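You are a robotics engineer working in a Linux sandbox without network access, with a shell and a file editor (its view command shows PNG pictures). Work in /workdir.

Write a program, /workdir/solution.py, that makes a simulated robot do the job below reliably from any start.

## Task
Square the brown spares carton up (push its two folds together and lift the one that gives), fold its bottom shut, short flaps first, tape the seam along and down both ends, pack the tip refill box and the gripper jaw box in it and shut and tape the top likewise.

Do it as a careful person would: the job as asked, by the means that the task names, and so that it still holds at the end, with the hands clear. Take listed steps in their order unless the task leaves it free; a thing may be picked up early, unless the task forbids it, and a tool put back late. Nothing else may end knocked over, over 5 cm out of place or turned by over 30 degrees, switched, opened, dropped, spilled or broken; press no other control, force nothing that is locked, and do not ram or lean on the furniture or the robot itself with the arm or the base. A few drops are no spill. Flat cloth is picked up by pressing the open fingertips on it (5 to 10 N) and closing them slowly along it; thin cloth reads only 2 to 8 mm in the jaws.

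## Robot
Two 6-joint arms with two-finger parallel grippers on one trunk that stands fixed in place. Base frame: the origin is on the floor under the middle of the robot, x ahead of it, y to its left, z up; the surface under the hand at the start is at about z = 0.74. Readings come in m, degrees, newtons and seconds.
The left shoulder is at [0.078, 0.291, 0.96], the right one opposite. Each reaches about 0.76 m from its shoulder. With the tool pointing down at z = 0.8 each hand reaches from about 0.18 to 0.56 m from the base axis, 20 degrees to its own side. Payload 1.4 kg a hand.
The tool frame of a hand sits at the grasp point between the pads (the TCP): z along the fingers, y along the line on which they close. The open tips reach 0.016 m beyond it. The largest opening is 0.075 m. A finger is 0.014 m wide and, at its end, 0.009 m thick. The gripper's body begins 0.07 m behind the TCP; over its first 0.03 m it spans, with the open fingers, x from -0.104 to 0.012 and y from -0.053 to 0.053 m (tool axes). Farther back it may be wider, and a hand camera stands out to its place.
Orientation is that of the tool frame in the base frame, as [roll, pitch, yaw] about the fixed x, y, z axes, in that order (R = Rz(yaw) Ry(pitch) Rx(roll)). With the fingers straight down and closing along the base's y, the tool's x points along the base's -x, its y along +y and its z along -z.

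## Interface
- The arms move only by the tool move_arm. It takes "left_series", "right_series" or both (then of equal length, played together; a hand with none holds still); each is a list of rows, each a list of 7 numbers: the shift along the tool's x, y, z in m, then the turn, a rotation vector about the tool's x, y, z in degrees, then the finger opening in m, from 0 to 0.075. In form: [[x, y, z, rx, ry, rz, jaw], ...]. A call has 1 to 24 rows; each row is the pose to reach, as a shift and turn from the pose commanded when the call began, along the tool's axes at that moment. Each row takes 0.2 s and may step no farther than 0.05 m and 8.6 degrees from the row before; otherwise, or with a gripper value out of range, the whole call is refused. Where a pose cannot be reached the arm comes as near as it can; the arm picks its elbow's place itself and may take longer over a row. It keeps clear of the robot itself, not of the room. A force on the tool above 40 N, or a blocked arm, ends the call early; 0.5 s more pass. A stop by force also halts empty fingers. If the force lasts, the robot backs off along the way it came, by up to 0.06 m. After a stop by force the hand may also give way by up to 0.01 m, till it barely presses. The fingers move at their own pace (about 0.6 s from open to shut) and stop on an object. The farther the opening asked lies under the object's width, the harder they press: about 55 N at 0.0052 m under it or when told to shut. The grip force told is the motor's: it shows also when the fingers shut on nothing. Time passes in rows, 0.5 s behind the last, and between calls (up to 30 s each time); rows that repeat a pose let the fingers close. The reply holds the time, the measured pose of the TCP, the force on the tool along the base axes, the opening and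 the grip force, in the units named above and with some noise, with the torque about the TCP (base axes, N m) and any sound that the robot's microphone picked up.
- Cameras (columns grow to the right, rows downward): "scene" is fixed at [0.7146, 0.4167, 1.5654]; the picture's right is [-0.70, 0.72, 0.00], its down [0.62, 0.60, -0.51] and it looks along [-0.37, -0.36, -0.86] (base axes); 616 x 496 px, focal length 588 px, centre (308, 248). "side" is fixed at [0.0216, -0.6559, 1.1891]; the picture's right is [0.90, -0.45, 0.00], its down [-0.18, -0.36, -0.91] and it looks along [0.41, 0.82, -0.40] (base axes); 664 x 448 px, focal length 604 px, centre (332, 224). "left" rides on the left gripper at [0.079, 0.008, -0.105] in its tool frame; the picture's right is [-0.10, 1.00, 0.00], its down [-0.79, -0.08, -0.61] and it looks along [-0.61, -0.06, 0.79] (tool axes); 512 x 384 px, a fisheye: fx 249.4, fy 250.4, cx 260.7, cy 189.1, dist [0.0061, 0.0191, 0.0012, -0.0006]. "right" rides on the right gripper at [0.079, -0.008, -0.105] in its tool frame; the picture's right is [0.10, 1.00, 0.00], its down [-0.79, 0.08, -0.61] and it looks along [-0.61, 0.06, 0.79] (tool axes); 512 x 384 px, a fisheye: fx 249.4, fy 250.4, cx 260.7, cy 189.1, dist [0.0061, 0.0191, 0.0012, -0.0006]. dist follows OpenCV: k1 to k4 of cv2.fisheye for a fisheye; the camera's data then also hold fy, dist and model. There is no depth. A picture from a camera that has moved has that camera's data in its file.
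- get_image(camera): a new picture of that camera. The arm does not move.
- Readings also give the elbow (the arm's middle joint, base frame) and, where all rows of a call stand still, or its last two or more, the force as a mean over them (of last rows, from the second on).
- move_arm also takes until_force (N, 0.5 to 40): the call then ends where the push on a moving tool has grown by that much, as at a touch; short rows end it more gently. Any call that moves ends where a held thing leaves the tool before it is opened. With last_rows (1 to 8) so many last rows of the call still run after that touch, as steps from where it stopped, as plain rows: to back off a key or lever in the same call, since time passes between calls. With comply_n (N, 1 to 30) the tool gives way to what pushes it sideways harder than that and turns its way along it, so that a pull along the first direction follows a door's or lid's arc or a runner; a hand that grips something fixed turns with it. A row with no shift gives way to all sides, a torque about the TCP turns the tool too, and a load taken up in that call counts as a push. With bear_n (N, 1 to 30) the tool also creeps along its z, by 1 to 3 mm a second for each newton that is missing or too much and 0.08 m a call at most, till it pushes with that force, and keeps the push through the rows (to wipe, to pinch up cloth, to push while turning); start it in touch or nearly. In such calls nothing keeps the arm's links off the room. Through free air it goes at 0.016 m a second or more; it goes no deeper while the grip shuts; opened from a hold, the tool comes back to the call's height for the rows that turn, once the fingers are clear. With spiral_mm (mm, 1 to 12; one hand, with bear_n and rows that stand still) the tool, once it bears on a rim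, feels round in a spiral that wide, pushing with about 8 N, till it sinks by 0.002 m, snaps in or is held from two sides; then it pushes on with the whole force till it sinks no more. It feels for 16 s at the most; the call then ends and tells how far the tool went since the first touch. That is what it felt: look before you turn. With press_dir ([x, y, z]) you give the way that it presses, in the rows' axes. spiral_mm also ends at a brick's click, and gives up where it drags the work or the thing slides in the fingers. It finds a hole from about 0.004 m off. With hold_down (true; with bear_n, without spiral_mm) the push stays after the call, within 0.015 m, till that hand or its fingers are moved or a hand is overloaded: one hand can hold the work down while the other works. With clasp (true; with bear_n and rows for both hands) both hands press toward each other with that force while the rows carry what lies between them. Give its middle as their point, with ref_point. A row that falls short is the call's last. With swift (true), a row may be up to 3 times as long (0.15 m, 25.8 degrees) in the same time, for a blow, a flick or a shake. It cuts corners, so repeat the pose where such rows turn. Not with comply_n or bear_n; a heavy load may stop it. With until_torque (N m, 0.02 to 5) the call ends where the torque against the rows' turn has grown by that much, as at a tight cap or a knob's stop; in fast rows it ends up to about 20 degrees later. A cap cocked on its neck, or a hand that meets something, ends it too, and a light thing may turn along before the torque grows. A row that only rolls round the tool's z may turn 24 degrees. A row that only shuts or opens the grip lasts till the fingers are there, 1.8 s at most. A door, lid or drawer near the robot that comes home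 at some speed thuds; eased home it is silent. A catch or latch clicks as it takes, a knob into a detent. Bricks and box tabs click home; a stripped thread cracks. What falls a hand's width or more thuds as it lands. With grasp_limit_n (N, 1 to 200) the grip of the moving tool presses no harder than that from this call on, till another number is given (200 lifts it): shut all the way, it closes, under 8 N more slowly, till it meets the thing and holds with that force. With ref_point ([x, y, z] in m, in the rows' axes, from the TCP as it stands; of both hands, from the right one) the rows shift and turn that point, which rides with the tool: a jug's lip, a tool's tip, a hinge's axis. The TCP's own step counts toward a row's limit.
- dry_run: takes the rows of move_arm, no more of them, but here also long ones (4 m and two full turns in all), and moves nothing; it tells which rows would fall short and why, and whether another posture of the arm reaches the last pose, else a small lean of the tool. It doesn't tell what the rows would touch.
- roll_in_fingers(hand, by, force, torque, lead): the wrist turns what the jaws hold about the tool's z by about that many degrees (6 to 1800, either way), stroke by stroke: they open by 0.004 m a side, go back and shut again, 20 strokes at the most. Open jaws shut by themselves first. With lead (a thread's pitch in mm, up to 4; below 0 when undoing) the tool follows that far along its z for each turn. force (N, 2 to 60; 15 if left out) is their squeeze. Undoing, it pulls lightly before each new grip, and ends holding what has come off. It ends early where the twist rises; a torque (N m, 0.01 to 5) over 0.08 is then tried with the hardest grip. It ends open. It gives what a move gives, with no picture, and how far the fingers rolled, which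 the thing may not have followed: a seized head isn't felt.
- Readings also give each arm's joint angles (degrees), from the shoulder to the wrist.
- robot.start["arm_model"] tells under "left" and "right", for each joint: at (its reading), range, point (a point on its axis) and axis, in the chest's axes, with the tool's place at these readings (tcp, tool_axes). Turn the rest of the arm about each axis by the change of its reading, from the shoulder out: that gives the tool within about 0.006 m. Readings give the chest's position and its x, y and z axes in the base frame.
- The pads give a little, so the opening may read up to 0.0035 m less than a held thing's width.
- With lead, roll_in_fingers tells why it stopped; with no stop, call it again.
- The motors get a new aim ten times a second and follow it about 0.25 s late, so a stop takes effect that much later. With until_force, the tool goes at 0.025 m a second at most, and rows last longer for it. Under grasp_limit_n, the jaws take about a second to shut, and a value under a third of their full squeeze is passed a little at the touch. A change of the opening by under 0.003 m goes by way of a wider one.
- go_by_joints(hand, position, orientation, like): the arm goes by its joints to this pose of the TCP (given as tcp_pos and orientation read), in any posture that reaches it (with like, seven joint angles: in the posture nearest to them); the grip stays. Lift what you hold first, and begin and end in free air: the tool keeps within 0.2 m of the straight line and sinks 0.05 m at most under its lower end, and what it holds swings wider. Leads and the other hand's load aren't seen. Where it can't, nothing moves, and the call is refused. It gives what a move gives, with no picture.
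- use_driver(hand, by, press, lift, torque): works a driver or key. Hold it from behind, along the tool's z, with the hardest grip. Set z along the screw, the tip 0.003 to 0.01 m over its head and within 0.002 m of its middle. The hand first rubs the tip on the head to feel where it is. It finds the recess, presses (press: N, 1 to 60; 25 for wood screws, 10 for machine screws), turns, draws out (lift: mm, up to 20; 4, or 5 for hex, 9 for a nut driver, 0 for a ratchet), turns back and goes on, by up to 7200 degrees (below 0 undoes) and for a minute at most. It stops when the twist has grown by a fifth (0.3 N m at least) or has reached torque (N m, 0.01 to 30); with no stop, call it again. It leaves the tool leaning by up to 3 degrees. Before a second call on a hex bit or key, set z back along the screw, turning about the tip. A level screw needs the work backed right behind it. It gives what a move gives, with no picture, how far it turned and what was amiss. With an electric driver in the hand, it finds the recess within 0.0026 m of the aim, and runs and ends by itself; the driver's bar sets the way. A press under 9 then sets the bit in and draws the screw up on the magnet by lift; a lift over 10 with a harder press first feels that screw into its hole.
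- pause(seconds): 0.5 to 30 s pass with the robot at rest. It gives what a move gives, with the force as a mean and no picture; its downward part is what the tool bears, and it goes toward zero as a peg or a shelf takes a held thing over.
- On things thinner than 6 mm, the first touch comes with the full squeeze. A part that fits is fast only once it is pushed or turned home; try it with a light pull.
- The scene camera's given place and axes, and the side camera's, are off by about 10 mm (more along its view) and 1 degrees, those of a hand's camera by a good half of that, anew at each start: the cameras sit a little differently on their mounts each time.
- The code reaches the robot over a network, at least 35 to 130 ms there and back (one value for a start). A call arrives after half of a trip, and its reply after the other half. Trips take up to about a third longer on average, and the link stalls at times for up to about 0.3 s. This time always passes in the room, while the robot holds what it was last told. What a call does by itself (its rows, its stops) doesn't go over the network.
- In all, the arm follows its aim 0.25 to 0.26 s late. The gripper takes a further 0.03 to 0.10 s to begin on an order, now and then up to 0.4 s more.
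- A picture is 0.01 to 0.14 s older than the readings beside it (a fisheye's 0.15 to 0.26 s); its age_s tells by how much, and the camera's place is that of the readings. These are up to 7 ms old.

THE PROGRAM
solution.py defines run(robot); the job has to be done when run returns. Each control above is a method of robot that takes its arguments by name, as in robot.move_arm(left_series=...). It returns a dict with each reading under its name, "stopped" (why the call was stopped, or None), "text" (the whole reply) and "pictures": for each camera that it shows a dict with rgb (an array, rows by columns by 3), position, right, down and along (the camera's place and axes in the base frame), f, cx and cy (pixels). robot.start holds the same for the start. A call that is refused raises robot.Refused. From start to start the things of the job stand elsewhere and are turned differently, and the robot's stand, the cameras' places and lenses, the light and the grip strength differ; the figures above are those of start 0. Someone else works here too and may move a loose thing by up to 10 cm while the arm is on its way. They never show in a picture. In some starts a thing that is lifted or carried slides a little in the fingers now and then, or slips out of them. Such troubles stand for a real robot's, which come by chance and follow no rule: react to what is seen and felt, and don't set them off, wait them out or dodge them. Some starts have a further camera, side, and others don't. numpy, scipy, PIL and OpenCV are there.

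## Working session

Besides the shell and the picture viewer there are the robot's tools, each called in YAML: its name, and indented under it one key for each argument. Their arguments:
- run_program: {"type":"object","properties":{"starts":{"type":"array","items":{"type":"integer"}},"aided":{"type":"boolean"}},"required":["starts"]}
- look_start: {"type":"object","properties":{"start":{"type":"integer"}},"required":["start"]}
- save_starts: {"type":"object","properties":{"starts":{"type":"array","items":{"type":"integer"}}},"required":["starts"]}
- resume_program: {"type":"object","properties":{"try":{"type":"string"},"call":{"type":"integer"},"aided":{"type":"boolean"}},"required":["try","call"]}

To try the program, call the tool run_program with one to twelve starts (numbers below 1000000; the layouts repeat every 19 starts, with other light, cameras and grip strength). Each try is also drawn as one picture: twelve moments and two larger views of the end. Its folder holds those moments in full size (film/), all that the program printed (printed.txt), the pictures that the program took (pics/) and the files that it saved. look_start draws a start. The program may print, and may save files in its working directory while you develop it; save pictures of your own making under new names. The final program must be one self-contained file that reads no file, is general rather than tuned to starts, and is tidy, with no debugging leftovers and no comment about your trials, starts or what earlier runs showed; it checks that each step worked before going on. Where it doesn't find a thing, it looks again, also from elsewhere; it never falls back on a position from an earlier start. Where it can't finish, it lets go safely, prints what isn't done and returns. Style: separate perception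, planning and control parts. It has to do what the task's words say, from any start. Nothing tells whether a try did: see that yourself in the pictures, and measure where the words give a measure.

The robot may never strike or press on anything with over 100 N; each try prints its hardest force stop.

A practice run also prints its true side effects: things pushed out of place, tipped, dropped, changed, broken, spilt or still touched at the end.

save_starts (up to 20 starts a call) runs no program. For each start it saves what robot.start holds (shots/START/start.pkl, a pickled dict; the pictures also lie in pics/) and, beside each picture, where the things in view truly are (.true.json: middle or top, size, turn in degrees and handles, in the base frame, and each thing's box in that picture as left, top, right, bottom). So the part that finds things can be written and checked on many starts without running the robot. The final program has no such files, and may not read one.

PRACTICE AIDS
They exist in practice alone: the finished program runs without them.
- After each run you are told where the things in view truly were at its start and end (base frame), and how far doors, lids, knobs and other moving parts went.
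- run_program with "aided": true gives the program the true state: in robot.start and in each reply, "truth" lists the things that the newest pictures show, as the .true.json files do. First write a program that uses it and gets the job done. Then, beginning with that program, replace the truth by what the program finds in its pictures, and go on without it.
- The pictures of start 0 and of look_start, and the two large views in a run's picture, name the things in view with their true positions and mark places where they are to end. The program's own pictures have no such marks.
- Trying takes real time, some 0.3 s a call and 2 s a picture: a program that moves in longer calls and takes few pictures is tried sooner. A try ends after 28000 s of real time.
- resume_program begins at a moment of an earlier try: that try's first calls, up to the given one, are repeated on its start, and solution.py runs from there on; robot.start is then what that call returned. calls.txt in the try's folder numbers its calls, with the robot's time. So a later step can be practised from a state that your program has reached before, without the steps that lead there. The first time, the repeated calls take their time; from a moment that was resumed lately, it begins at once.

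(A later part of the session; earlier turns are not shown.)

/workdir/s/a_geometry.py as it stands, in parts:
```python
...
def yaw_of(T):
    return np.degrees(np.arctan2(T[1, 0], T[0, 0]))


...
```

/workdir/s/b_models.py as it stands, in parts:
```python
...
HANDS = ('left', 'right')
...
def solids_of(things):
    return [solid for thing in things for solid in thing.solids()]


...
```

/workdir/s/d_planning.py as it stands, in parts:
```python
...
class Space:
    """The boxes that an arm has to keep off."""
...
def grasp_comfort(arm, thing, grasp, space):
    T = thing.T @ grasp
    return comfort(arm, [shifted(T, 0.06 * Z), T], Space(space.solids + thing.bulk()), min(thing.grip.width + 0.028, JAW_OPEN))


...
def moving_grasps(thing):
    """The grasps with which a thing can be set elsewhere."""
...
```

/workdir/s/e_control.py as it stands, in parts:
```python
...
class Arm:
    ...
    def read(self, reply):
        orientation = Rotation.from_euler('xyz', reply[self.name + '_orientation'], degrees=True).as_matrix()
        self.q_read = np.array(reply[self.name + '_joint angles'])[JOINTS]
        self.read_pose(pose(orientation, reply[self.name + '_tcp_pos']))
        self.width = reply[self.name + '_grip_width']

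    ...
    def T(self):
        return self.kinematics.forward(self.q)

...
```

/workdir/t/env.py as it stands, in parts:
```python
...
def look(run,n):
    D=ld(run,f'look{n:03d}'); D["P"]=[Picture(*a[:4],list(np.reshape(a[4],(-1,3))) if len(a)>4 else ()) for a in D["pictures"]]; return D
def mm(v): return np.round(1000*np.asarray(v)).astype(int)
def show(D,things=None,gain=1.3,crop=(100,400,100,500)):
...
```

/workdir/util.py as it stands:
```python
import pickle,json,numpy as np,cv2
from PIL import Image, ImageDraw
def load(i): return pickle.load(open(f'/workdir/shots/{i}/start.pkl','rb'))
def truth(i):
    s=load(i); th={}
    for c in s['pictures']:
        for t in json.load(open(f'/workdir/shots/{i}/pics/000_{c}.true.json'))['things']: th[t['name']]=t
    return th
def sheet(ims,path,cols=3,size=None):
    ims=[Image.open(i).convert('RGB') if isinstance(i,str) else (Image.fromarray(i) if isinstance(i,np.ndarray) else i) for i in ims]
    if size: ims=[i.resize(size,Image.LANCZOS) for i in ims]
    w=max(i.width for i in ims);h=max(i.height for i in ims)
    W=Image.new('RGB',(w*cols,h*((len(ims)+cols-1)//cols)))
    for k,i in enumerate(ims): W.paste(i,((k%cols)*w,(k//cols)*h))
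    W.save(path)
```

```bash
cd /workdir; cat s/b_models.py | head -c 22000; cat t/env.py; cat tmp/rest.py
```

```text
# ======================================================================================================
# Models
# ======================================================================================================

TABLE = 0.74
HANDS = ('left', 'right')
SIDE = {'left': 1, 'right': -1}
OTHER = {'left': 'right', 'right': 'left'}
JOINTS = [0, 1, 3, 4, 5, 6]                 # the third of the seven readings is no joint
JAW_OPEN = 0.075
FINGER_END = 0.016                          # how far the fingers reach beyond the TCP
FINGER_THICK = 0.009
UPPER_ARM = 6                               # how many spheres stand for the upper arm

PALM_SPHERES = np.array(
    [(x, y, -0.07, 0.011) for x in np.linspace(-0.085, 0.002, 5) for y in np.linspace(-0.043, 0.043, 5)]
    + [(-0.044, 0, z, 0.031) for z in (-0.105, -0.13, -0.155, -0.18)]
    + [(-0.083, 0, -0.09, 0.016), (0.05, 0, -0.115, 0.008), (0.03, 0, -0.117, 0.008), (0.01, 0, -0.12, 0.008),
       (0.083, 0, -0.11, 0.021)])
FINGER_SPHERES = np.array([(x, 0, z, 0.005) for x, z in (
    (0.002, 0.011), (-0.002, 0.011), (0.003, -0.005), (0.004, -0.02), (0.005, -0.035), (0.006, -0.05),
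    (-0.013, -0.002), (-0.027, -0.016), (-0.043, -0.03), (-0.062, -0.043), (-0.085, -0.053),
    (-0.02, -0.035), (-0.04, -0.05))])


def placed_spheres(T, spheres):
    return np.c_[apply(T, spheres[:, :3]), spheres[:, 3]]


class Kinematics:
    """One arm's chain of six joints, in the base frame."""

    def __init__(self, model, chest):
        self.at = np.array(model['at'])[JOINTS]
        self.low, self.high = np.array(model['range'])[JOINTS].T
        self.points = np.array(model['point'])[JOINTS] + chest
        self.axes = unit(np.array(model['axis'])[JOINTS])
        self.skews = np.array([skew(axis) for axis in self.axes])
        tool_axes = np.array(model['tool_axes'])
        self.tool = pose(axes(tool_axes[2], tool_axes[0]), np.array(model['tcp']) + chest)

    def chain(self, q):
        """The tool's pose, and a point on the axis of each joint with that axis."""
        turn = (q - self.at)[:, None, None]
        turns = np.eye(3) + sin(turn) * self.skews + (1 - cos(turn)) * self.skews @ self.skews
        R, p, points, directions = np.eye(3), NONE, [], []
        for point, axis, r in zip(self.points, self.axes, turns):
            points.append(R @ point + p)
            directions.append(R @ axis)
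            R = R @ r
            p = points[-1] - R @ point
        return pose(R, p) @ self.tool, np.array(points), np.array(directions)

    def forward(self, q):
        return self.chain(q)[0]

    def jacobian(self, q):
        T, points, directions = self.chain(q)
        return T, np.vstack([np.cross(directions, T[:3, 3] - points).T, directions.T])

    def inverse(self, goal, q, steps=60):
        """The joint angles near q that come nearest to a pose, and by how much they miss it."""
        q = np.array(q, float)
        for _ in range(steps):
            T, J = self.jacobian(q)
            error = np.r_[goal[:3, 3] - T[:3, 3], 0.2 * rotvec(goal[:3, :3] @ T[:3, :3].T)]
            if length(error) < 1e-4:
                break
            J[3:] *= 0.2
            step = np.degrees(np.linalg.solve(J.T @ J + 1e-4 * np.eye(6), J.T @ error))
            q, before = np.clip(q + step * min(1, 20 / abs(step).max()), self.low, self.high), q
            if abs(q - before).max() < 1e-3:
                break
        return q, length(error)

    def ease(self, q, miss=0.0):
        """How many degrees a posture is from the joints' limits and from a stretched elbow."""
        return min((q - self.low).min(), (self.high - q).min(), q[2] - 20) - 1000 * miss

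    def solve(self, goal, q):
        """As inverse, but from other postures too where the one near q falls short."""
        tries = []
        for seed in [q] + [[20, 10, 110, 30, 90, roll] for roll in (0, 80, -80)]:
            tries.append(self.inverse(goal, seed, 30))
            if tries[-1][1] < 1e-3:
                break
        return min(tries, key=lambda tried: tried[1])

    def spheres(self, q, jaw):
        """Spheres that fill the fingers, the palm, the wrist, the forearm and, last, the upper arm."""
        T, P, A = self.chain(q)
        out = np.array([0, jaw / 2 + 0.005, 0, 0])
        hand = np.vstack([FINGER_SPHERES + out, FINGER_SPHERES - out, PALM_SPHERES])
        links = [(*(P[4] + A[4] * t), r) for t, r in ((0, 0.032), (0.03, 0.032), (-0.07, 0.022))]
        links += [(*(P[3] + A[3] * t), 0.034) for t in (-0.01, 0.01)]
        links += [(*((P[3] + P[4] - A[4] * 0.04) / 2), 0.033)]
        links += [(*(P[3] + (P[2] - P[3]) * t), 0.036) for t in np.linspace(0.15, 1, 7)]
        links += [(*P[2], 0.06)] + [(*(P[1] + (P[2] - P[1]) * t), 0.045) for t in np.linspace(0.8, 0, UPPER_ARM - 1)]
        return np.vstack([placed_spheres(T, hand), links])


class Solid:
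    """A convex prism of one colour: a counterclockwise polygon in x and y, drawn out along z."""

    def __init__(self, outline, half_height, colour):
        outline = np.array(outline, float)
        n = len(outline)
        sides = unit(np.roll(outline, -1, axis=0) - outline)
        self.colour = colour
        self.corners = np.vstack([np.c_[outline, np.full(n, z)] for z in (-half_height, half_height)])
        self.half = abs(self.corners).max(axis=0)
        self.normals = np.vstack([np.c_[sides[:, 1], -sides[:, 0], np.zeros(n)], -Z, Z])
        self.offsets = (self.corners @ self.normals.T).max(axis=0)
        marks = []
        for i in range(n):
            j = (i + 1) % n
            for a, b, faces in ((i, j, (i, n)), (i + n, j + n, (i, n + 1)), (j, j + n, (i, j))):
                edge = self.corners[b] - self.corners[a]
                count = int(round(length(edge) / 0.008))
                marks += [(self.corners[a] + edge * (k + 0.5) / count, unit(edge), faces) for k in range(count)]
        self.marks, self.mark_directions, self.mark_faces = map(np.array, zip(*marks))

    def entry(self, T, origin, rays):
        """How far each ray goes before it meets this solid at pose T."""
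        normals = self.normals @ T[:3, :3].T
        room = self.offsets - normals @ (origin - T[:3, 3])
        rate = rays @ normals.T + 1e-12
        enter = np.where(rate < 0, room / rate, 0).max(axis=1)
        leave = np.where(rate > 0, room / rate, np.inf).min(axis=1)
        return np.where(enter < leave, enter, np.inf)


@lru_cache(maxsize=None)
def block(x, y, z, colour=None):
    return Solid([(x / 2, y / 2), (-x / 2, y / 2), (-x / 2, -y / 2), (x / 2, -y / 2)], z / 2, colour)


def disc(radius, height, colour=None):
    return Solid([(radius * cos(a), radius * sin(a)) for a in range(0, 360, 15)], height / 2, colour)


ROBOT_STAND = [(block(0.326, 0.88, 0.116), pose(p=[0, 0, 0.8])), (block(0.06, 0.06, 0.8), pose(p=[-0.035, 0, 1.2])),
               (block(0.13, 0.13, 0.16), pose(p=[0.07, 0.3, 0.93])),
               (block(0.13, 0.13, 0.16), pose(p=[0.07, -0.3, 0.93]))]
TABLE_TOP = (block(0.9, 2.0, 0.2), pose(p=[0.6, 0, TABLE - 0.1]))
# The ways in which a thing may be off, and how far; in the fingers they count along the tool's axes.
ON_TABLE = {'x': 0.03, 'y': 0.03, 'yaw': 15}
PROPPED = {'x': 0.02, 'y': 0.02, 'z': 0.02, 'roll': 12, 'pitch': 12, 'yaw': 12}
IN_FINGERS = {'x': 0.012, 'y': 0.0015, 'z': 0.007, 'roll': 1, 'pitch': 3, 'yaw': 1}


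# How a thing is held: its width between the fingers, the grip's force, its weight and where that acts, and its bulk.
Grip = namedtuple('Grip', 'width force weight balance spheres')


class Thing:
    """Something made of solids, with a pose T and the angles of its hinges."""
    period = 360                            # the turn about the vertical after which it looks the same
    plainness = 0.6                         # the share of its outline that shows at the least

    def __init__(self, name, parts, T=np.eye(4), grip=None):
        self.name, self.T, self.grip, self.angles, self.resting = name, T, grip, {}, True
        self._parts = parts

    def parts(self):
        return self._parts

    def freedoms(self):
        return ON_TABLE if self.resting and self.T[2, 2] > 0.9999 else PROPPED

    def solids(self):
        return [(solid, self.T @ T) for solid, T in self.parts()]

    def bulk(self):
        """The solids that a hand has to keep off as it grasps the thing."""
        return []

    def corners(self):
        return np.vstack([apply(T, solid.corners) for solid, T in self.solids()])

    def middle(self):
        return np.mean([T[:3, 3] for _, T in self.solids()], axis=0)

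    def at(self, T=None, resting=None, angles=()):
        """A copy at another pose or with other angles; one that rests is set down on the table."""
        other = copy.copy(self)
        other.T = self.T if T is None else T
        other.resting = self.resting if resting is None else resting
        other.angles = {**self.angles, **dict(angles)}
        if other.resting:
            other.T = shifted(other.T, Z * (TABLE - other.corners()[:, 2].min()))
        return other

    def moved(self, place):
        """A copy that stands as before, but at another level frame."""
        return self.at(place @ inv(level(self.T[:3, 3], yaw_of(self.T))) @ self.T)

    def fallen(self):
        """The ways in which it may lie after a fall from where it is."""
        return [self.at(level(self.T[:3, 3], yaw_of(self.T)), resting=True)]

    def nudged(self, steps):
        """A copy that is shifted and turned along the base's axes, and bent, by the named steps."""
        step = twist(np.array([steps.get(name, 0.0) for name in IN_FINGERS]))
        angles = {name: angle + steps[name] for name, angle in self.angles.items() if name in steps}
        return self.at(pose(step[:3, :3] @ self.T[:3, :3], self.T[:3, 3] + step[:3, 3]), angles=angles)


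def solids_of(things):
    return [solid for thing in things for solid in thing.solids()]


LONG, WIDE, BOARD, FLAP, SLOT = 0.21, 0.14, 0.0039, 0.0712, 0.003
WALLS = ('front', 'right', 'back', 'left')
HINGE = {'front': 0.0507, 'back': 0.0507, 'left': 0.0468, 'right': 0.0468}
ENDS = {'upper': 1, 'lower': -1}
FACING = {'front': 'back', 'back': 'front', 'left': 'left', 'right': 'right', 'upper': 'lower', 'lower': 'upper'}
LYING = pose(rot(X, 90))


class Carton(Thing):
    """Axes: x along the long walls to the right wall, y from the front to the back wall, z to the upper end.

    The angle 'wall' lies between the front and the left wall. A flap's angle is 0 in line with its wall
    and 90 when shut. The flat carton lies on its front wall, with the upper end toward the robot.
    """

    def __init__(self):
        super().__init__('carton', None, level(NONE, -90) @ LYING)
        self.angles = {'wall': 2.0, **{flap: 0.0 for flap in product(ENDS, WALLS)}}

    def parts(self):
        across = X * cos(self.angles['wall']) + Y * sin(self.angles['wall'])
        walls = {'front': (-across * WIDE / 2, X, -Y, LONG), 'back': (across * WIDE / 2, X, Y, LONG),
                 'left': (-X * LONG / 2, across, skew(Z) @ across, WIDE),
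                 'right': (X * LONG / 2, across, -skew(Z) @ across, WIDE)}
        parts = []
        for name, (middle, along, out, width) in walls.items():
            parts.append((block(width, 2 * HINGE[name], BOARD, 'card'),
                          pose(axes(out, along), middle + out * BOARD / 2)))
            for end, sign in ENDS.items():
                fold = self.angles[end, name]
                reach = sign * Z * cos(fold) - out * sin(fold)
                face = out * cos(fold) + sign * Z * sin(fold)
                centre = middle + sign * Z * HINGE[name] + reach * FLAP / 2 + face * BOARD / 2
                parts.append((block(width - 2 * SLOT, FLAP, BOARD, 'card'), pose(axes(face, along), centre)))
        return parts

    def freedoms(self):
        if self.angles['wall'] < 5:
            return ON_TABLE
        if abs(self.T[2, 2]) < 0.5:
            return {**ON_TABLE, 'wall': 8}
        end = 'upper' if self.T[2, 2] > 0 else 'lower'
        return {**ON_TABLE, 'wall': 4, **{(end, name): 8 for name in WALLS if self.angles[end, name] < 75}}

    def flap(self, name):
        return self.angles['upper', name]

    def laid(self, footing, wall):
        """A copy that lies on a footing with its walls at this angle."""
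        return self.at(footing @ pose(p=X * cos(wall) * WIDE / 2) @ LYING, angles={'wall': wall})

    def folded(self, **flaps):
        """A copy with the named upper flaps at other angles."""
        return self.at(angles={('upper', name): angle for name, angle in flaps.items()})

    def renamed(self):
        """The same carton with upper and lower, and front and back, exchanged."""
        angles = {(FACING[end], FACING[name]): self.angles[end, name] for end, name in product(ENDS, WALLS)}
        return self.at(self.T @ pose(rot(X, 180)), angles={'wall': 180 - self.angles['wall'], **angles})

    def footing(self):
        """Of a lying carton: a level frame on the table under the middle of the front wall."""
        middle = self.T[:3, 3] - self.T[:3, 0] * cos(self.angles['wall']) * WIDE / 2
        return level([*middle[:2], TABLE], yaw_of(self.T))

    def rim(self):
        """Of a standing carton: a level frame on its axis at the height of the upper long hinges."""
        return level(self.T[:3, 3] + Z * HINGE['front'], yaw_of(self.T))


class Box(Thing):
    period, plainness = 180, 0.5

    def __init__(self, name, size, colour):
        spheres = np.array([(x, 0, 0, 0.03) for x in np.linspace(-1, 1, 4) * (size[0] / 2 - 0.015)])
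        super().__init__(name, [(block(*size, colour), np.eye(4))], grip=Grip(size[1], 25, 1.0, NONE, spheres))
        self.size, self.colour = np.array(size), colour

    def fallen(self):
        flat, = super().fallen()
        return [flat, Box(self.name, self.size[[0, 2, 1]], self.colour).at(flat.T)]


ROLLER = 0.0125                             # radius of the tape gun's roller
HANDLE, HANDLE_WAY = np.array([0.001, 0.2325, -0.002]), unit([-0.132, 0.991, 0])
GUN_SPHERES = np.array(
    [(0, 0, z, 0.013) for z in (-0.018, 0, 0.018)] + [(0.024, 0.014, z, 0.006) for z in (-0.022, 0, 0.022)]
    + [(0.044 + 0.036 * cos(a), 0.113 + 0.036 * sin(a), z, 0.018) for a in range(0, 360, 45) for z in (-0.011, 0.011)]
    + [(0.007, y, z, 0.014) for y in (0.03, 0.06) for z in (-0.016, 0.016)]
    + [(0, y, 0, 0.018) for y in np.linspace(0.17, 0.28, 6)])


class Gun(Thing):
    """Axes: the origin in the roller, x to the side where the tape trails, y to the handle, z along the roller."""

    def __init__(self):
        frame = Solid([(-0.02, -0.095), (-0.005, -0.095), (0.03, 0), (0.025, 0.095), (-0.03, 0.095)], 0.001, None)
        super().__init__('tape gun', [
            (disc(0.054, 0.0495, 'tape'), pose(p=[0.044, 0.113, 0])),
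            (disc(0.037, 0.002, 'blue'), pose(p=[0.044, 0.113, 0.026])),
            (block(0.131, 0.0195, 0.0285, 'blue'), pose(axes(Z, HANDLE_WAY), HANDLE)),
            (block(0.044, 0.06, 0.058), pose(p=[0.008, 0.016, 0])),
            (block(0.03, 0.03, 0.048), pose(p=[0.02, 0.06, 0])),
            (frame, pose(p=[0.02, 0.09, -0.028]))],
            grip=Grip(0.022, 200, 4.3, np.array([0.035, 0.125, 0]), GUN_SPHERES))

    def lies_flat(self):
        """Whether it lies on the table on either face; on the wrong one it slopes a little."""
        return self.resting and abs(self.T[2, 2]) > 0.99

    @property
    def plainness(self):
        return 0.6 if self.lies_flat() else 0.7

    def bulk(self):
        roll, *_, (_, frame) = self.solids()
        return [roll, (block(0.07, 0.224, 0.002), frame)]

    def turned_over(self):
        """A copy that lies on its other face, with the handle where it was."""
        return self.at(self.T @ pose(rot(HANDLE_WAY, 180), HANDLE) @ pose(p=-HANDLE), resting=True)

    def fallen(self):
        flat, = super().fallen()
        return [flat, flat.turned_over()]


def leaflet():
    """A printed sheet that leans back on its stand. Axes: x along its foot, y to its back."""
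    return Thing('leaflet', [(block(0.42, 0.306, 0.002, 'paper'), pose(rot(X, 60), [0, -0.02, 0.1325])),
                             (block(0.40, 0.08, 0.18), pose(p=[0, 0.055, 0.09]))], level(NONE, -90))
import re,sys,glob,pickle,time,json,os; sys.path.insert(0,'/workdir')
for f in sorted(glob.glob('/workdir/s/[a-z]_*.py')): exec(compile(open(f).read(),f,'exec'))
from util import load,truth,sheet
from PIL import Image
np.set_printoptions(precision=1,suppress=True,linewidth=190)
S0=load(0); K={h:Kinematics(S0['arm_model'][h],np.array(S0['chest position'])) for h in HANDS}
def robot_spheres(r): return np.vstack([K[h].spheres(np.array(r[h+'_joint angles'])[JOINTS],r[h+'_grip_width']) for h in HANDS])
def overlay(p,rgb,things,scale=1,all=False):
    im=cv2.resize(rgb,None,fx=scale,fy=scale,interpolation=cv2.INTER_CUBIC)
    for t in things:
        n,o,c=outline(p,t,[x for x in things if x is not t]); M=marks_of(t)
        if all:
            for q in p.project(M): cv2.circle(im,tuple(np.round((q+.5)*scale-.5).astype(int)),0,(0,255,255),-1)
        if len(n)<1: continue
        m,_=find_edges(p,M[n],o,c,3)
        for q,k in zip(p.project(M[n]),m): cv2.circle(im,tuple(np.round((q+.5)*scale-.5).astype(int)),1,(0,255,0) if abs(k)<1.5 else (255,0,0),-1)
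    return im
def true_things(t):
    out={}
    if 'brown spares carton' in t:
        c=t['brown spares carton']; yaw=c['yaw']; yaw=wrapped(yaw+90,180)-90
        if 'brown spares carton right wall' in t: d=np.subtract(t['brown spares carton right wall']['centre'],c['centre']); yaw=np.degrees(np.arctan2(d[1],d[0]))
        out['carton']=Carton().at(level(c['centre'],yaw)@pose(p=[0.07,0,0])@LYING)
    for n,s,c in(('tip refill box',(0.135,0.052,0.042),'yellow'),('gripper jaw box',(0.125,0.05,0.036),'blue')):
        if n in t: out[n]=Box(n,s,c).at(level(t[n]['centre'],t[n]['yaw']))
    if 'blue tape gun' in t: g=t['blue tape gun']; out['tape gun']=Gun().at(level(g['centre'],g['yaw']+82)@pose(p=[-0.031,-0.147,0]))
    if 'leaflet' in t: out['leaflet']=leaflet().at(level(t['leaflet']['centre'],t['leaflet']['yaw']))
    return out

G1=np.ones(3,np.float32)
def err(a,b): d=a.T[:3,3]-b.T[:3,3]; return f"{1000*d[0]:.0f},{1000*d[1]:.0f},{wrapped(yaw_of(a.T)-yaw_of(b.T),a.period):.0f}"
class Loader(pickle.Unpickler):
    def persistent_load(s,n): return globals().get(n)
def ld(run,name): return Loader(open(glob.glob(f'/workdir/runs/{run}*/{name}.pkl')[0],'rb')).load()
def look(run,n):
    D=ld(run,f'look{n:03d}'); D["P"]=[Picture(*a[:4],list(np.reshape(a[4],(-1,3))) if len(a)>4 else ()) for a in D["pictures"]]; return D
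def mm(v): return np.round(1000*np.asarray(v)).astype(int)
def show(D,things=None,gain=1.3,crop=(100,400,100,500)):
    things=things or [D['thing']]; r=fit(D['P'],things[:1],[things[0].freedoms()],D['others']); ims=[]
    for p,T in zip(D['P'],r.cameras):
        p=copy.copy(p); p.T=T; im=overlay(p,np.clip(p.rgb*gain,0,255).astype(np.uint8),list(r.things)+things[1:]+list(D['others']))
        if im.shape[0]>400: a,b,c,d=crop; im=cv2.resize(im[a:b,c:d],(512,384))
        ims.append(im)
    while len(ims)%3 and len(ims)>3: ims.append(ims[0]*0)
    Image.fromarray(np.vstack([np.hstack(ims[i:i+3]) for i in range(0,len(ims),3)])).save('/workdir/tmp/a.png'); return r
def restore(job, run, n):
    M=Loader(open(glob.glob(f'/workdir/runs/{run}*/moves.pkl')[0],'rb')).load(); SPY.n=n; SPY.job=job
    for h,arm in job.arms.items():
        m=[m for m in M if m['h']==h and m['n']<=n][-1]
        arm.q_aim,arm.ways,arm.trim,arm.load=m['aim'],m['ways'],m['trim'],None
        arm.commanded=arm.command_for(arm.kinematics.forward(arm.q_aim),m['wrench'])
def old(run,n): return Loader(open(glob.glob(f'/workdir/runs/{run}*/look{n:03d}.pkl')[0],'rb')).load()
```

```bash
cd /workdir; export OMP_NUM_THREADS=1; ls runs/077_start39 | head -30; python3 - <<'E'
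exec(open('t/env.py').read())
D=look('077_start39',72); show(D)
print(D['thing'].T, [ (t.name, t.T[:3,3]) for t in D['others']])
E
```

```text
calib.pkl
calls.txt
film
film.png
log.txt
look001.pkl
look002.pkl
look003.pkl
look004.pkl
look005.pkl
look006.pkl
look007.pkl
look008.pkl
look009.pkl
look010.pkl
look011.pkl
look012.pkl
look013.pkl
look014.pkl
look015.pkl
look016.pkl
look017.pkl
look018.pkl
look019.pkl
look020.pkl
look021.pkl
look022.pkl
look023.pkl
look024.pkl
look025.pkl
[[ 0.9  0.4  0.   0.5]
 [-0.4  0.9  0.  -0.1]
 [ 0.   0.   1.   0.8]
 [ 0.   0.   0.   1. ]] [('carton', array([ 0.4, -0. ,  0.8])), ('leaflet', array([0.7, 0.1, 0.7]))]
```

View /workdir/tmp/a.png

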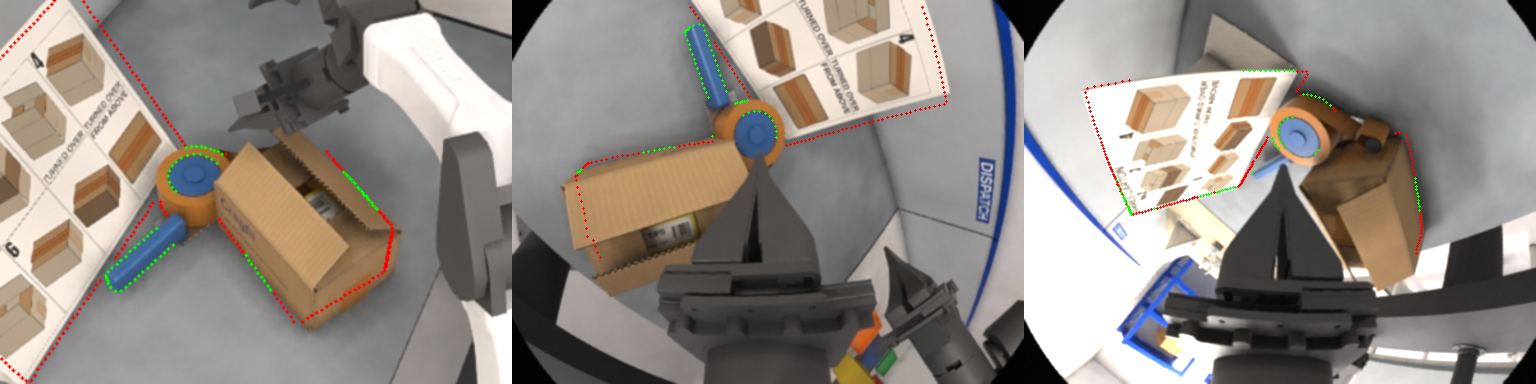

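```bash
cd /workdir; export OMP_NUM_THREADS=1; cat t/mock.py | head -60; python3 - <<'E'
exec(open('t/env.py').read())
D=look('077_start39',72)
g=D['thing']; print(mm(g.T[:3,3]), yaw_of(g.T), [(t.name,mm(t.T[:3,3]),yaw_of(t.T)) for t in D['others']])
class A: 
    def __init__(s,h): s.name=h; s.kinematics=K[h]
for sp,nm in ((Space(solids_of(D['others'])),'all'),(Space(solids_of(D['others'][1:])),'no carton'),(Space([]),'none')):
  for h in HANDS:
    t=time.time(); r=[(grasp_comfort(A(h),th,gr,sp),c) for c,th,gr in moving_grasps(g)]
    print(nm,h,np.round(sorted(r)[::-1][:4],1).tolist(),time.time()-t)
E
```

```text
exec(open('/workdir/t/env.py').read())
FOUND=pickle.load(open('/workdir/tmp/found.pkl','rb'))
LOW=[]; EX=np.r_[np.zeros(26),np.full(25,0.003),np.zeros(4),0,0,0,0,-0.005,0.012,0.02,0,0.03,0.03,0.02,np.full(7,0.035),0.045,np.full(5,0.03)]
class Mock:
    class Refused(Exception): pass
    def __init__(s,i):
        s.start=load(i); s.cur=dict(s.start); s.n=0; s.job=None; s.notes={}; s.pics=0
        s.cmd={h:pose(Rotation.from_euler('xyz',s.start[h+'_orientation'],degrees=True).as_matrix(),s.start[h+'_tcp_pos']) for h in K}
    def note(s,kind,val):
        f=sys._getframe(1); names=[]
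        while f:
            if f.f_code.co_filename.endswith('f_job.py') and f.f_code.co_name not in('attempt','run','<lambda>'): names.append(f'{f.f_code.co_name}:{f.f_lineno}')
            f=f.f_back
        k=('<'.join(names[:2]),kind); s.notes[k]=min(s.notes.get(k,9e9),val)
    def move_arm(s,**kw):
        s.cur=dict(s.cur,pictures={},stopped=None,text=''); s.n+=1
        track={h:[(np.array(s.cur[h+'_joint angles'])[JOINTS],s.cur[h+'_grip_width'])] for h in K}
        for h in K:
            rows=kw.get(h+'_series')
            if not rows: continue
            q=track[h][0][0]; P=np.eye(4)
            for r in rows:
                D=twist(np.array(r[:6])); d,a=apart(P,D); P=D
                assert d<=0.05 and a<=8.6
                q,e=K[h].inverse(s.cmd[h]@D,q); track[h].append((q,r[6]))
                if e>2e-3: s.note(h+' unreachable',-1000*e)
            s.cmd[h]=T=s.cmd[h]@D; w=r[6]; arm=s.job.arms[h]
            if w==0 and 'grasp_limit_n' in kw: w=min((t for t in s.job.others() if t.grip),key=lambda t:length(t.corners().mean(0)-T[:3,3])).grip.width
            elif arm.load: w=arm.load.grip.width
            s.cur.update({h+'_tcp_pos':list(T[:3,3]),h+'_orientation':list(Rotation.from_matrix(T[:3,:3]).as_euler('xyz',degrees=True)),h+'_joint angles':list(np.insert(q,2,0)),h+'_grip_width':w})
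            e=K[h].inverse(arm.aim,arm.q_aim)[1]
            if e>2e-3: s.note(h+' aim unreachable',-1000*e)
        held=[a.load.name for a in s.job.arms.values() if a.load]; caller=sys._getframe(3).f_code.co_name
        spaces={t.name:Space(t.solids()) for t in s.job.things.values() if t.name not in held and t.name not in s.job.packed and not(t.grip and t.T[2,3]>0.7 and length((t.T-s.job.carton.T)[:2,3])<0.06) and (t.name!='carton' and t.name not in s.job.doubts or caller=='travel')}
        for i in range(1,max(map(len,track.values()))):
            S={}
            for h in K:
                q,w=track[h][min(i,len(track[h])-1)]; arm=s.job.arms[h]; S[h]=K[h].spheres(q,w)
                if arm.load: S[h]=np.vstack([placed_spheres(K[h].forward(q)@inv(arm.load.grasp),arm.load.grip.spheres),S[h]])
                if len(track[h])>1:
                    for n,sp in spaces.items():
                        g=sp.gaps(S[h][:-UPPER_ARM])
                        if g[:-5].min()<0.008: s.note(h+' near '+n,1000*g[:-5].min())
                    g=Space([]).gaps(S[h][:-UPPER_ARM])[:4].min()
                    if g<0.015: s.note(h+' near stand',1000*g)
            if caller!='travel' and not s.job.unseen and sys._getframe(3).f_code.co_name not in('pick','put','release','pack','drag') and sys._getframe(4).f_code.co_name not in('pick','put','release','pack','drag') and not held:
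                for h in K: LOW.append((sys._getframe(3).f_code.co_name,S[h][S[h][:,2]-S[h][:,3]<0.812]))
            g=gap_between(*[V[-79:]+np.c_[np.zeros((79,3)),EX] for V in S.values()])+0.035
            if g<0.012: s.note("arms",1000*g)
        s.cur['t']+=0.5+0.2*(max(map(len,track.values()))-1); return s.cur
    def go_by_joints(s,**k): raise s.Refused
    def pause(s,seconds): s.cur['t']+=seconds; return s.cur
class Cams:
    def __init__(s,r): s.r=r; s.mounts={'left':0,'right':0,'scene':camera_pose(r.start['pictures']['scene'])}
    def take(s,n): s.r.pics+=1
def layout(i):
    T=true_things(truth(i))
    for n,t in(('carton',Carton()),('leaflet',leaflet()),('tape gun',Gun()),(REFILLS,Box(REFILLS,(0.135,0.052,0.042),'yellow')),(JAWS,Box(JAWS,(0.125,0.05,0.036),'blue'))):
        if n not in T:
            if FOUND[i,n][0,3]<2: T[n]=t.at(FOUND[i,n])
[ 509 -133  769] -22.7247368205636 [('carton', array([428, -35, 795]), np.float64(-32.65370890928526)), ('leaflet', array([744,  90, 741]), np.float64(-89.9254891271092))]
all left [[3.1, 17.9], [3.1, 22.4], [-0.0, 13.4], [-0.4, 15.9]] 5.948338747024536
all right [[-26.5, 14.8], [-26.5, 10.3], [-42.8, 13.3], [-48.4, 3.7]] 9.49665641784668
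no carton left [[3.1, 17.9], [3.1, 22.4], [-0.0, 13.4], [-0.4, 15.9]] 7.449110984802246
no carton right [[-2.9, 10.3], [-26.5, 14.8], [-42.8, 13.3], [-48.4, 3.7]] 10.218100786209106
none left [[3.1, 17.9], [3.1, 22.4], [-0.0, 13.4], [-0.4, 15.9]] 7.157982587814331
none right [[-2.9, 10.3], [-26.5, 14.8], [-42.8, 13.3], [-48.4, 3.7]] 8.923309326171875
```

```bash
cd /workdir; for d in runs/0[67]*; do awk -v d=$d '/left the tool/ {f=1; n=$1} f && /find.*(tape gun|box) (seen|lost|hidden|glimpsed)/ {print d, n, substr($0,1,130); if ($0 ~ /seen/) f=0}' $d/log.txt; done 2>/dev/null | sort -u -k3 | sort | head -70
```

```text
runs/062_start5 [833] [842] L87 find:62 tip refill box seen 83/83 s4.0 1s [424 328 761] y177 err [0 1 0] 1.1
runs/062_start8 [450] [459] L47 find:62 tape gun seen 272/298 s2.6 6s [ 451 -394  769] y-45 err [ 6 -6  0] 1.1
runs/064_start8 [115] [123] L13 find:65 tape gun seen 146/172 s3.7 1s [ 318 -575  769] y-5 err [  8 -10   0] 1.4
runs/064_start8 [98] [105] L11 find:65 tape gun seen 145/164 s3.8 1s [ 329 -586  769] y-3 err [  9 -10   0] 1.5
runs/065_start7 [706] [727] L70 find:69 tape gun lost 9s [ 254 -425  769] y-1 err [ -20 -137    0] 18.4
runs/065_start7 [706] [730] L71 find:69 tape gun lost 19s [ 254 -425  769] y-1 err [ -20 -137    0] 18.4
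runs/065_start7 [706] [735] L72 find:69 tape gun seen 258/372 s2.0 23s [ 280 -294  769] y-19 err [ 7 -6  0] 0.9
runs/065_start9 [533] [540] L51 find:69 tip refill box seen 107/107 s2.7 1s [449 354 761] y175 err [2 3 0] 0.0
runs/065_start9 [726] [733] L73 find:69 tape gun seen 142/168 s3.4 10s [ 222 -492  769] y-5 err [-1 -4  0] 0.1
runs/065_start9 [758] [765] L77 find:69 tape gun seen 149/190 s3.7 12s [ 182 -503  769] y-21 err [-6 -6  0] 0.2
runs/066_start7 [91] [100] L9 find:69 gripper jaw box seen 78/119 s2.6 8s [ 430 -316  758] y-90 err [ 7 -1  0] 0.7
runs/067_start33 [487] [497] L45 find:69<look_after:715 tip refill box seen 145/161 s3.8 7s [465 348 761] y91 err [5 3 0] 0.2
runs/067_start33 [717] [727] L69 find:69<look_after:715 tape gun seen 215/245 s3.5 8s [ 591 -333  769] y3
runs/067_start35 [380] [395] L37 find:69<look_after:715 tape gun lost 7s [ 392 -578  769] y-7
runs/067_start35 [380] [399] L38 find:69<look_after:715 tape gun lost 18s [ 392 -578  769] y-7
runs/067_start35 [380] [403] L39 find:69<look_after:715 tape gun lost 25s [ 392 -578  769] y-7
runs/067_start35 [380] [408] L40 find:69<look_after:715 tape gun lost 28s [ 392 -578  769] y-7
runs/067_start35 [94] [103] L9 find:69<look_after:715 tip refill box seen 155/164 s3.4 1s [443 232 761] y157 err [0 1 0] 0.7
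runs/073_start19 [131] [140] L13 find:69<look_after:766 gripper jaw box seen 113/131 s2.8 1s [ 509 -244  758] y130 err [-5 -3  0] 0.6
runs/073_start19 [372] [381] L35 find:69<look_after:766 tape gun seen 84/89 s3.8 11s [ 292 -616  769] y-1 err [-7 -4  0] 0.0
runs/073_start19 [86] [95] L9 find:69<look_after:766 tip refill box seen 118/118 s3.0 1s [385 333 761] y127 err [6 0 0] 0.7
runs/073_start22 [496] [512] L49 find:69<look_after:766 tip refill box seen 69/82 s4.0 1s [399 206 761] y-178 err [4 0 0] 0.5
runs/073_start22 [685] [694] L69 find:69<look_after:766 tape gun seen 60/65 s5.6 1s [ 286 -613  769] y3 err [ 11 -17   0] 1.1
runs/077_start38 [129] [139] L13 find:69<look_after:787 tape gun seen 72/72 s3.0 1s [ 287 -477  769] y-1 err [-3 -5  0] 0.1
runs/077_start39 [698] [707] L70 find:69<look_after:787 tape gun seen 150/153 s3.7 1s [ 340 -608  769] y-0 err [  0 -11   0] 0.1
runs/077_start39 [718] [727] L72 find:69<look_after:787 tape gun seen 130/139 s2.9 13s [ 509 -133  769] y-23 err [ 5 -3  0] 0.3
```

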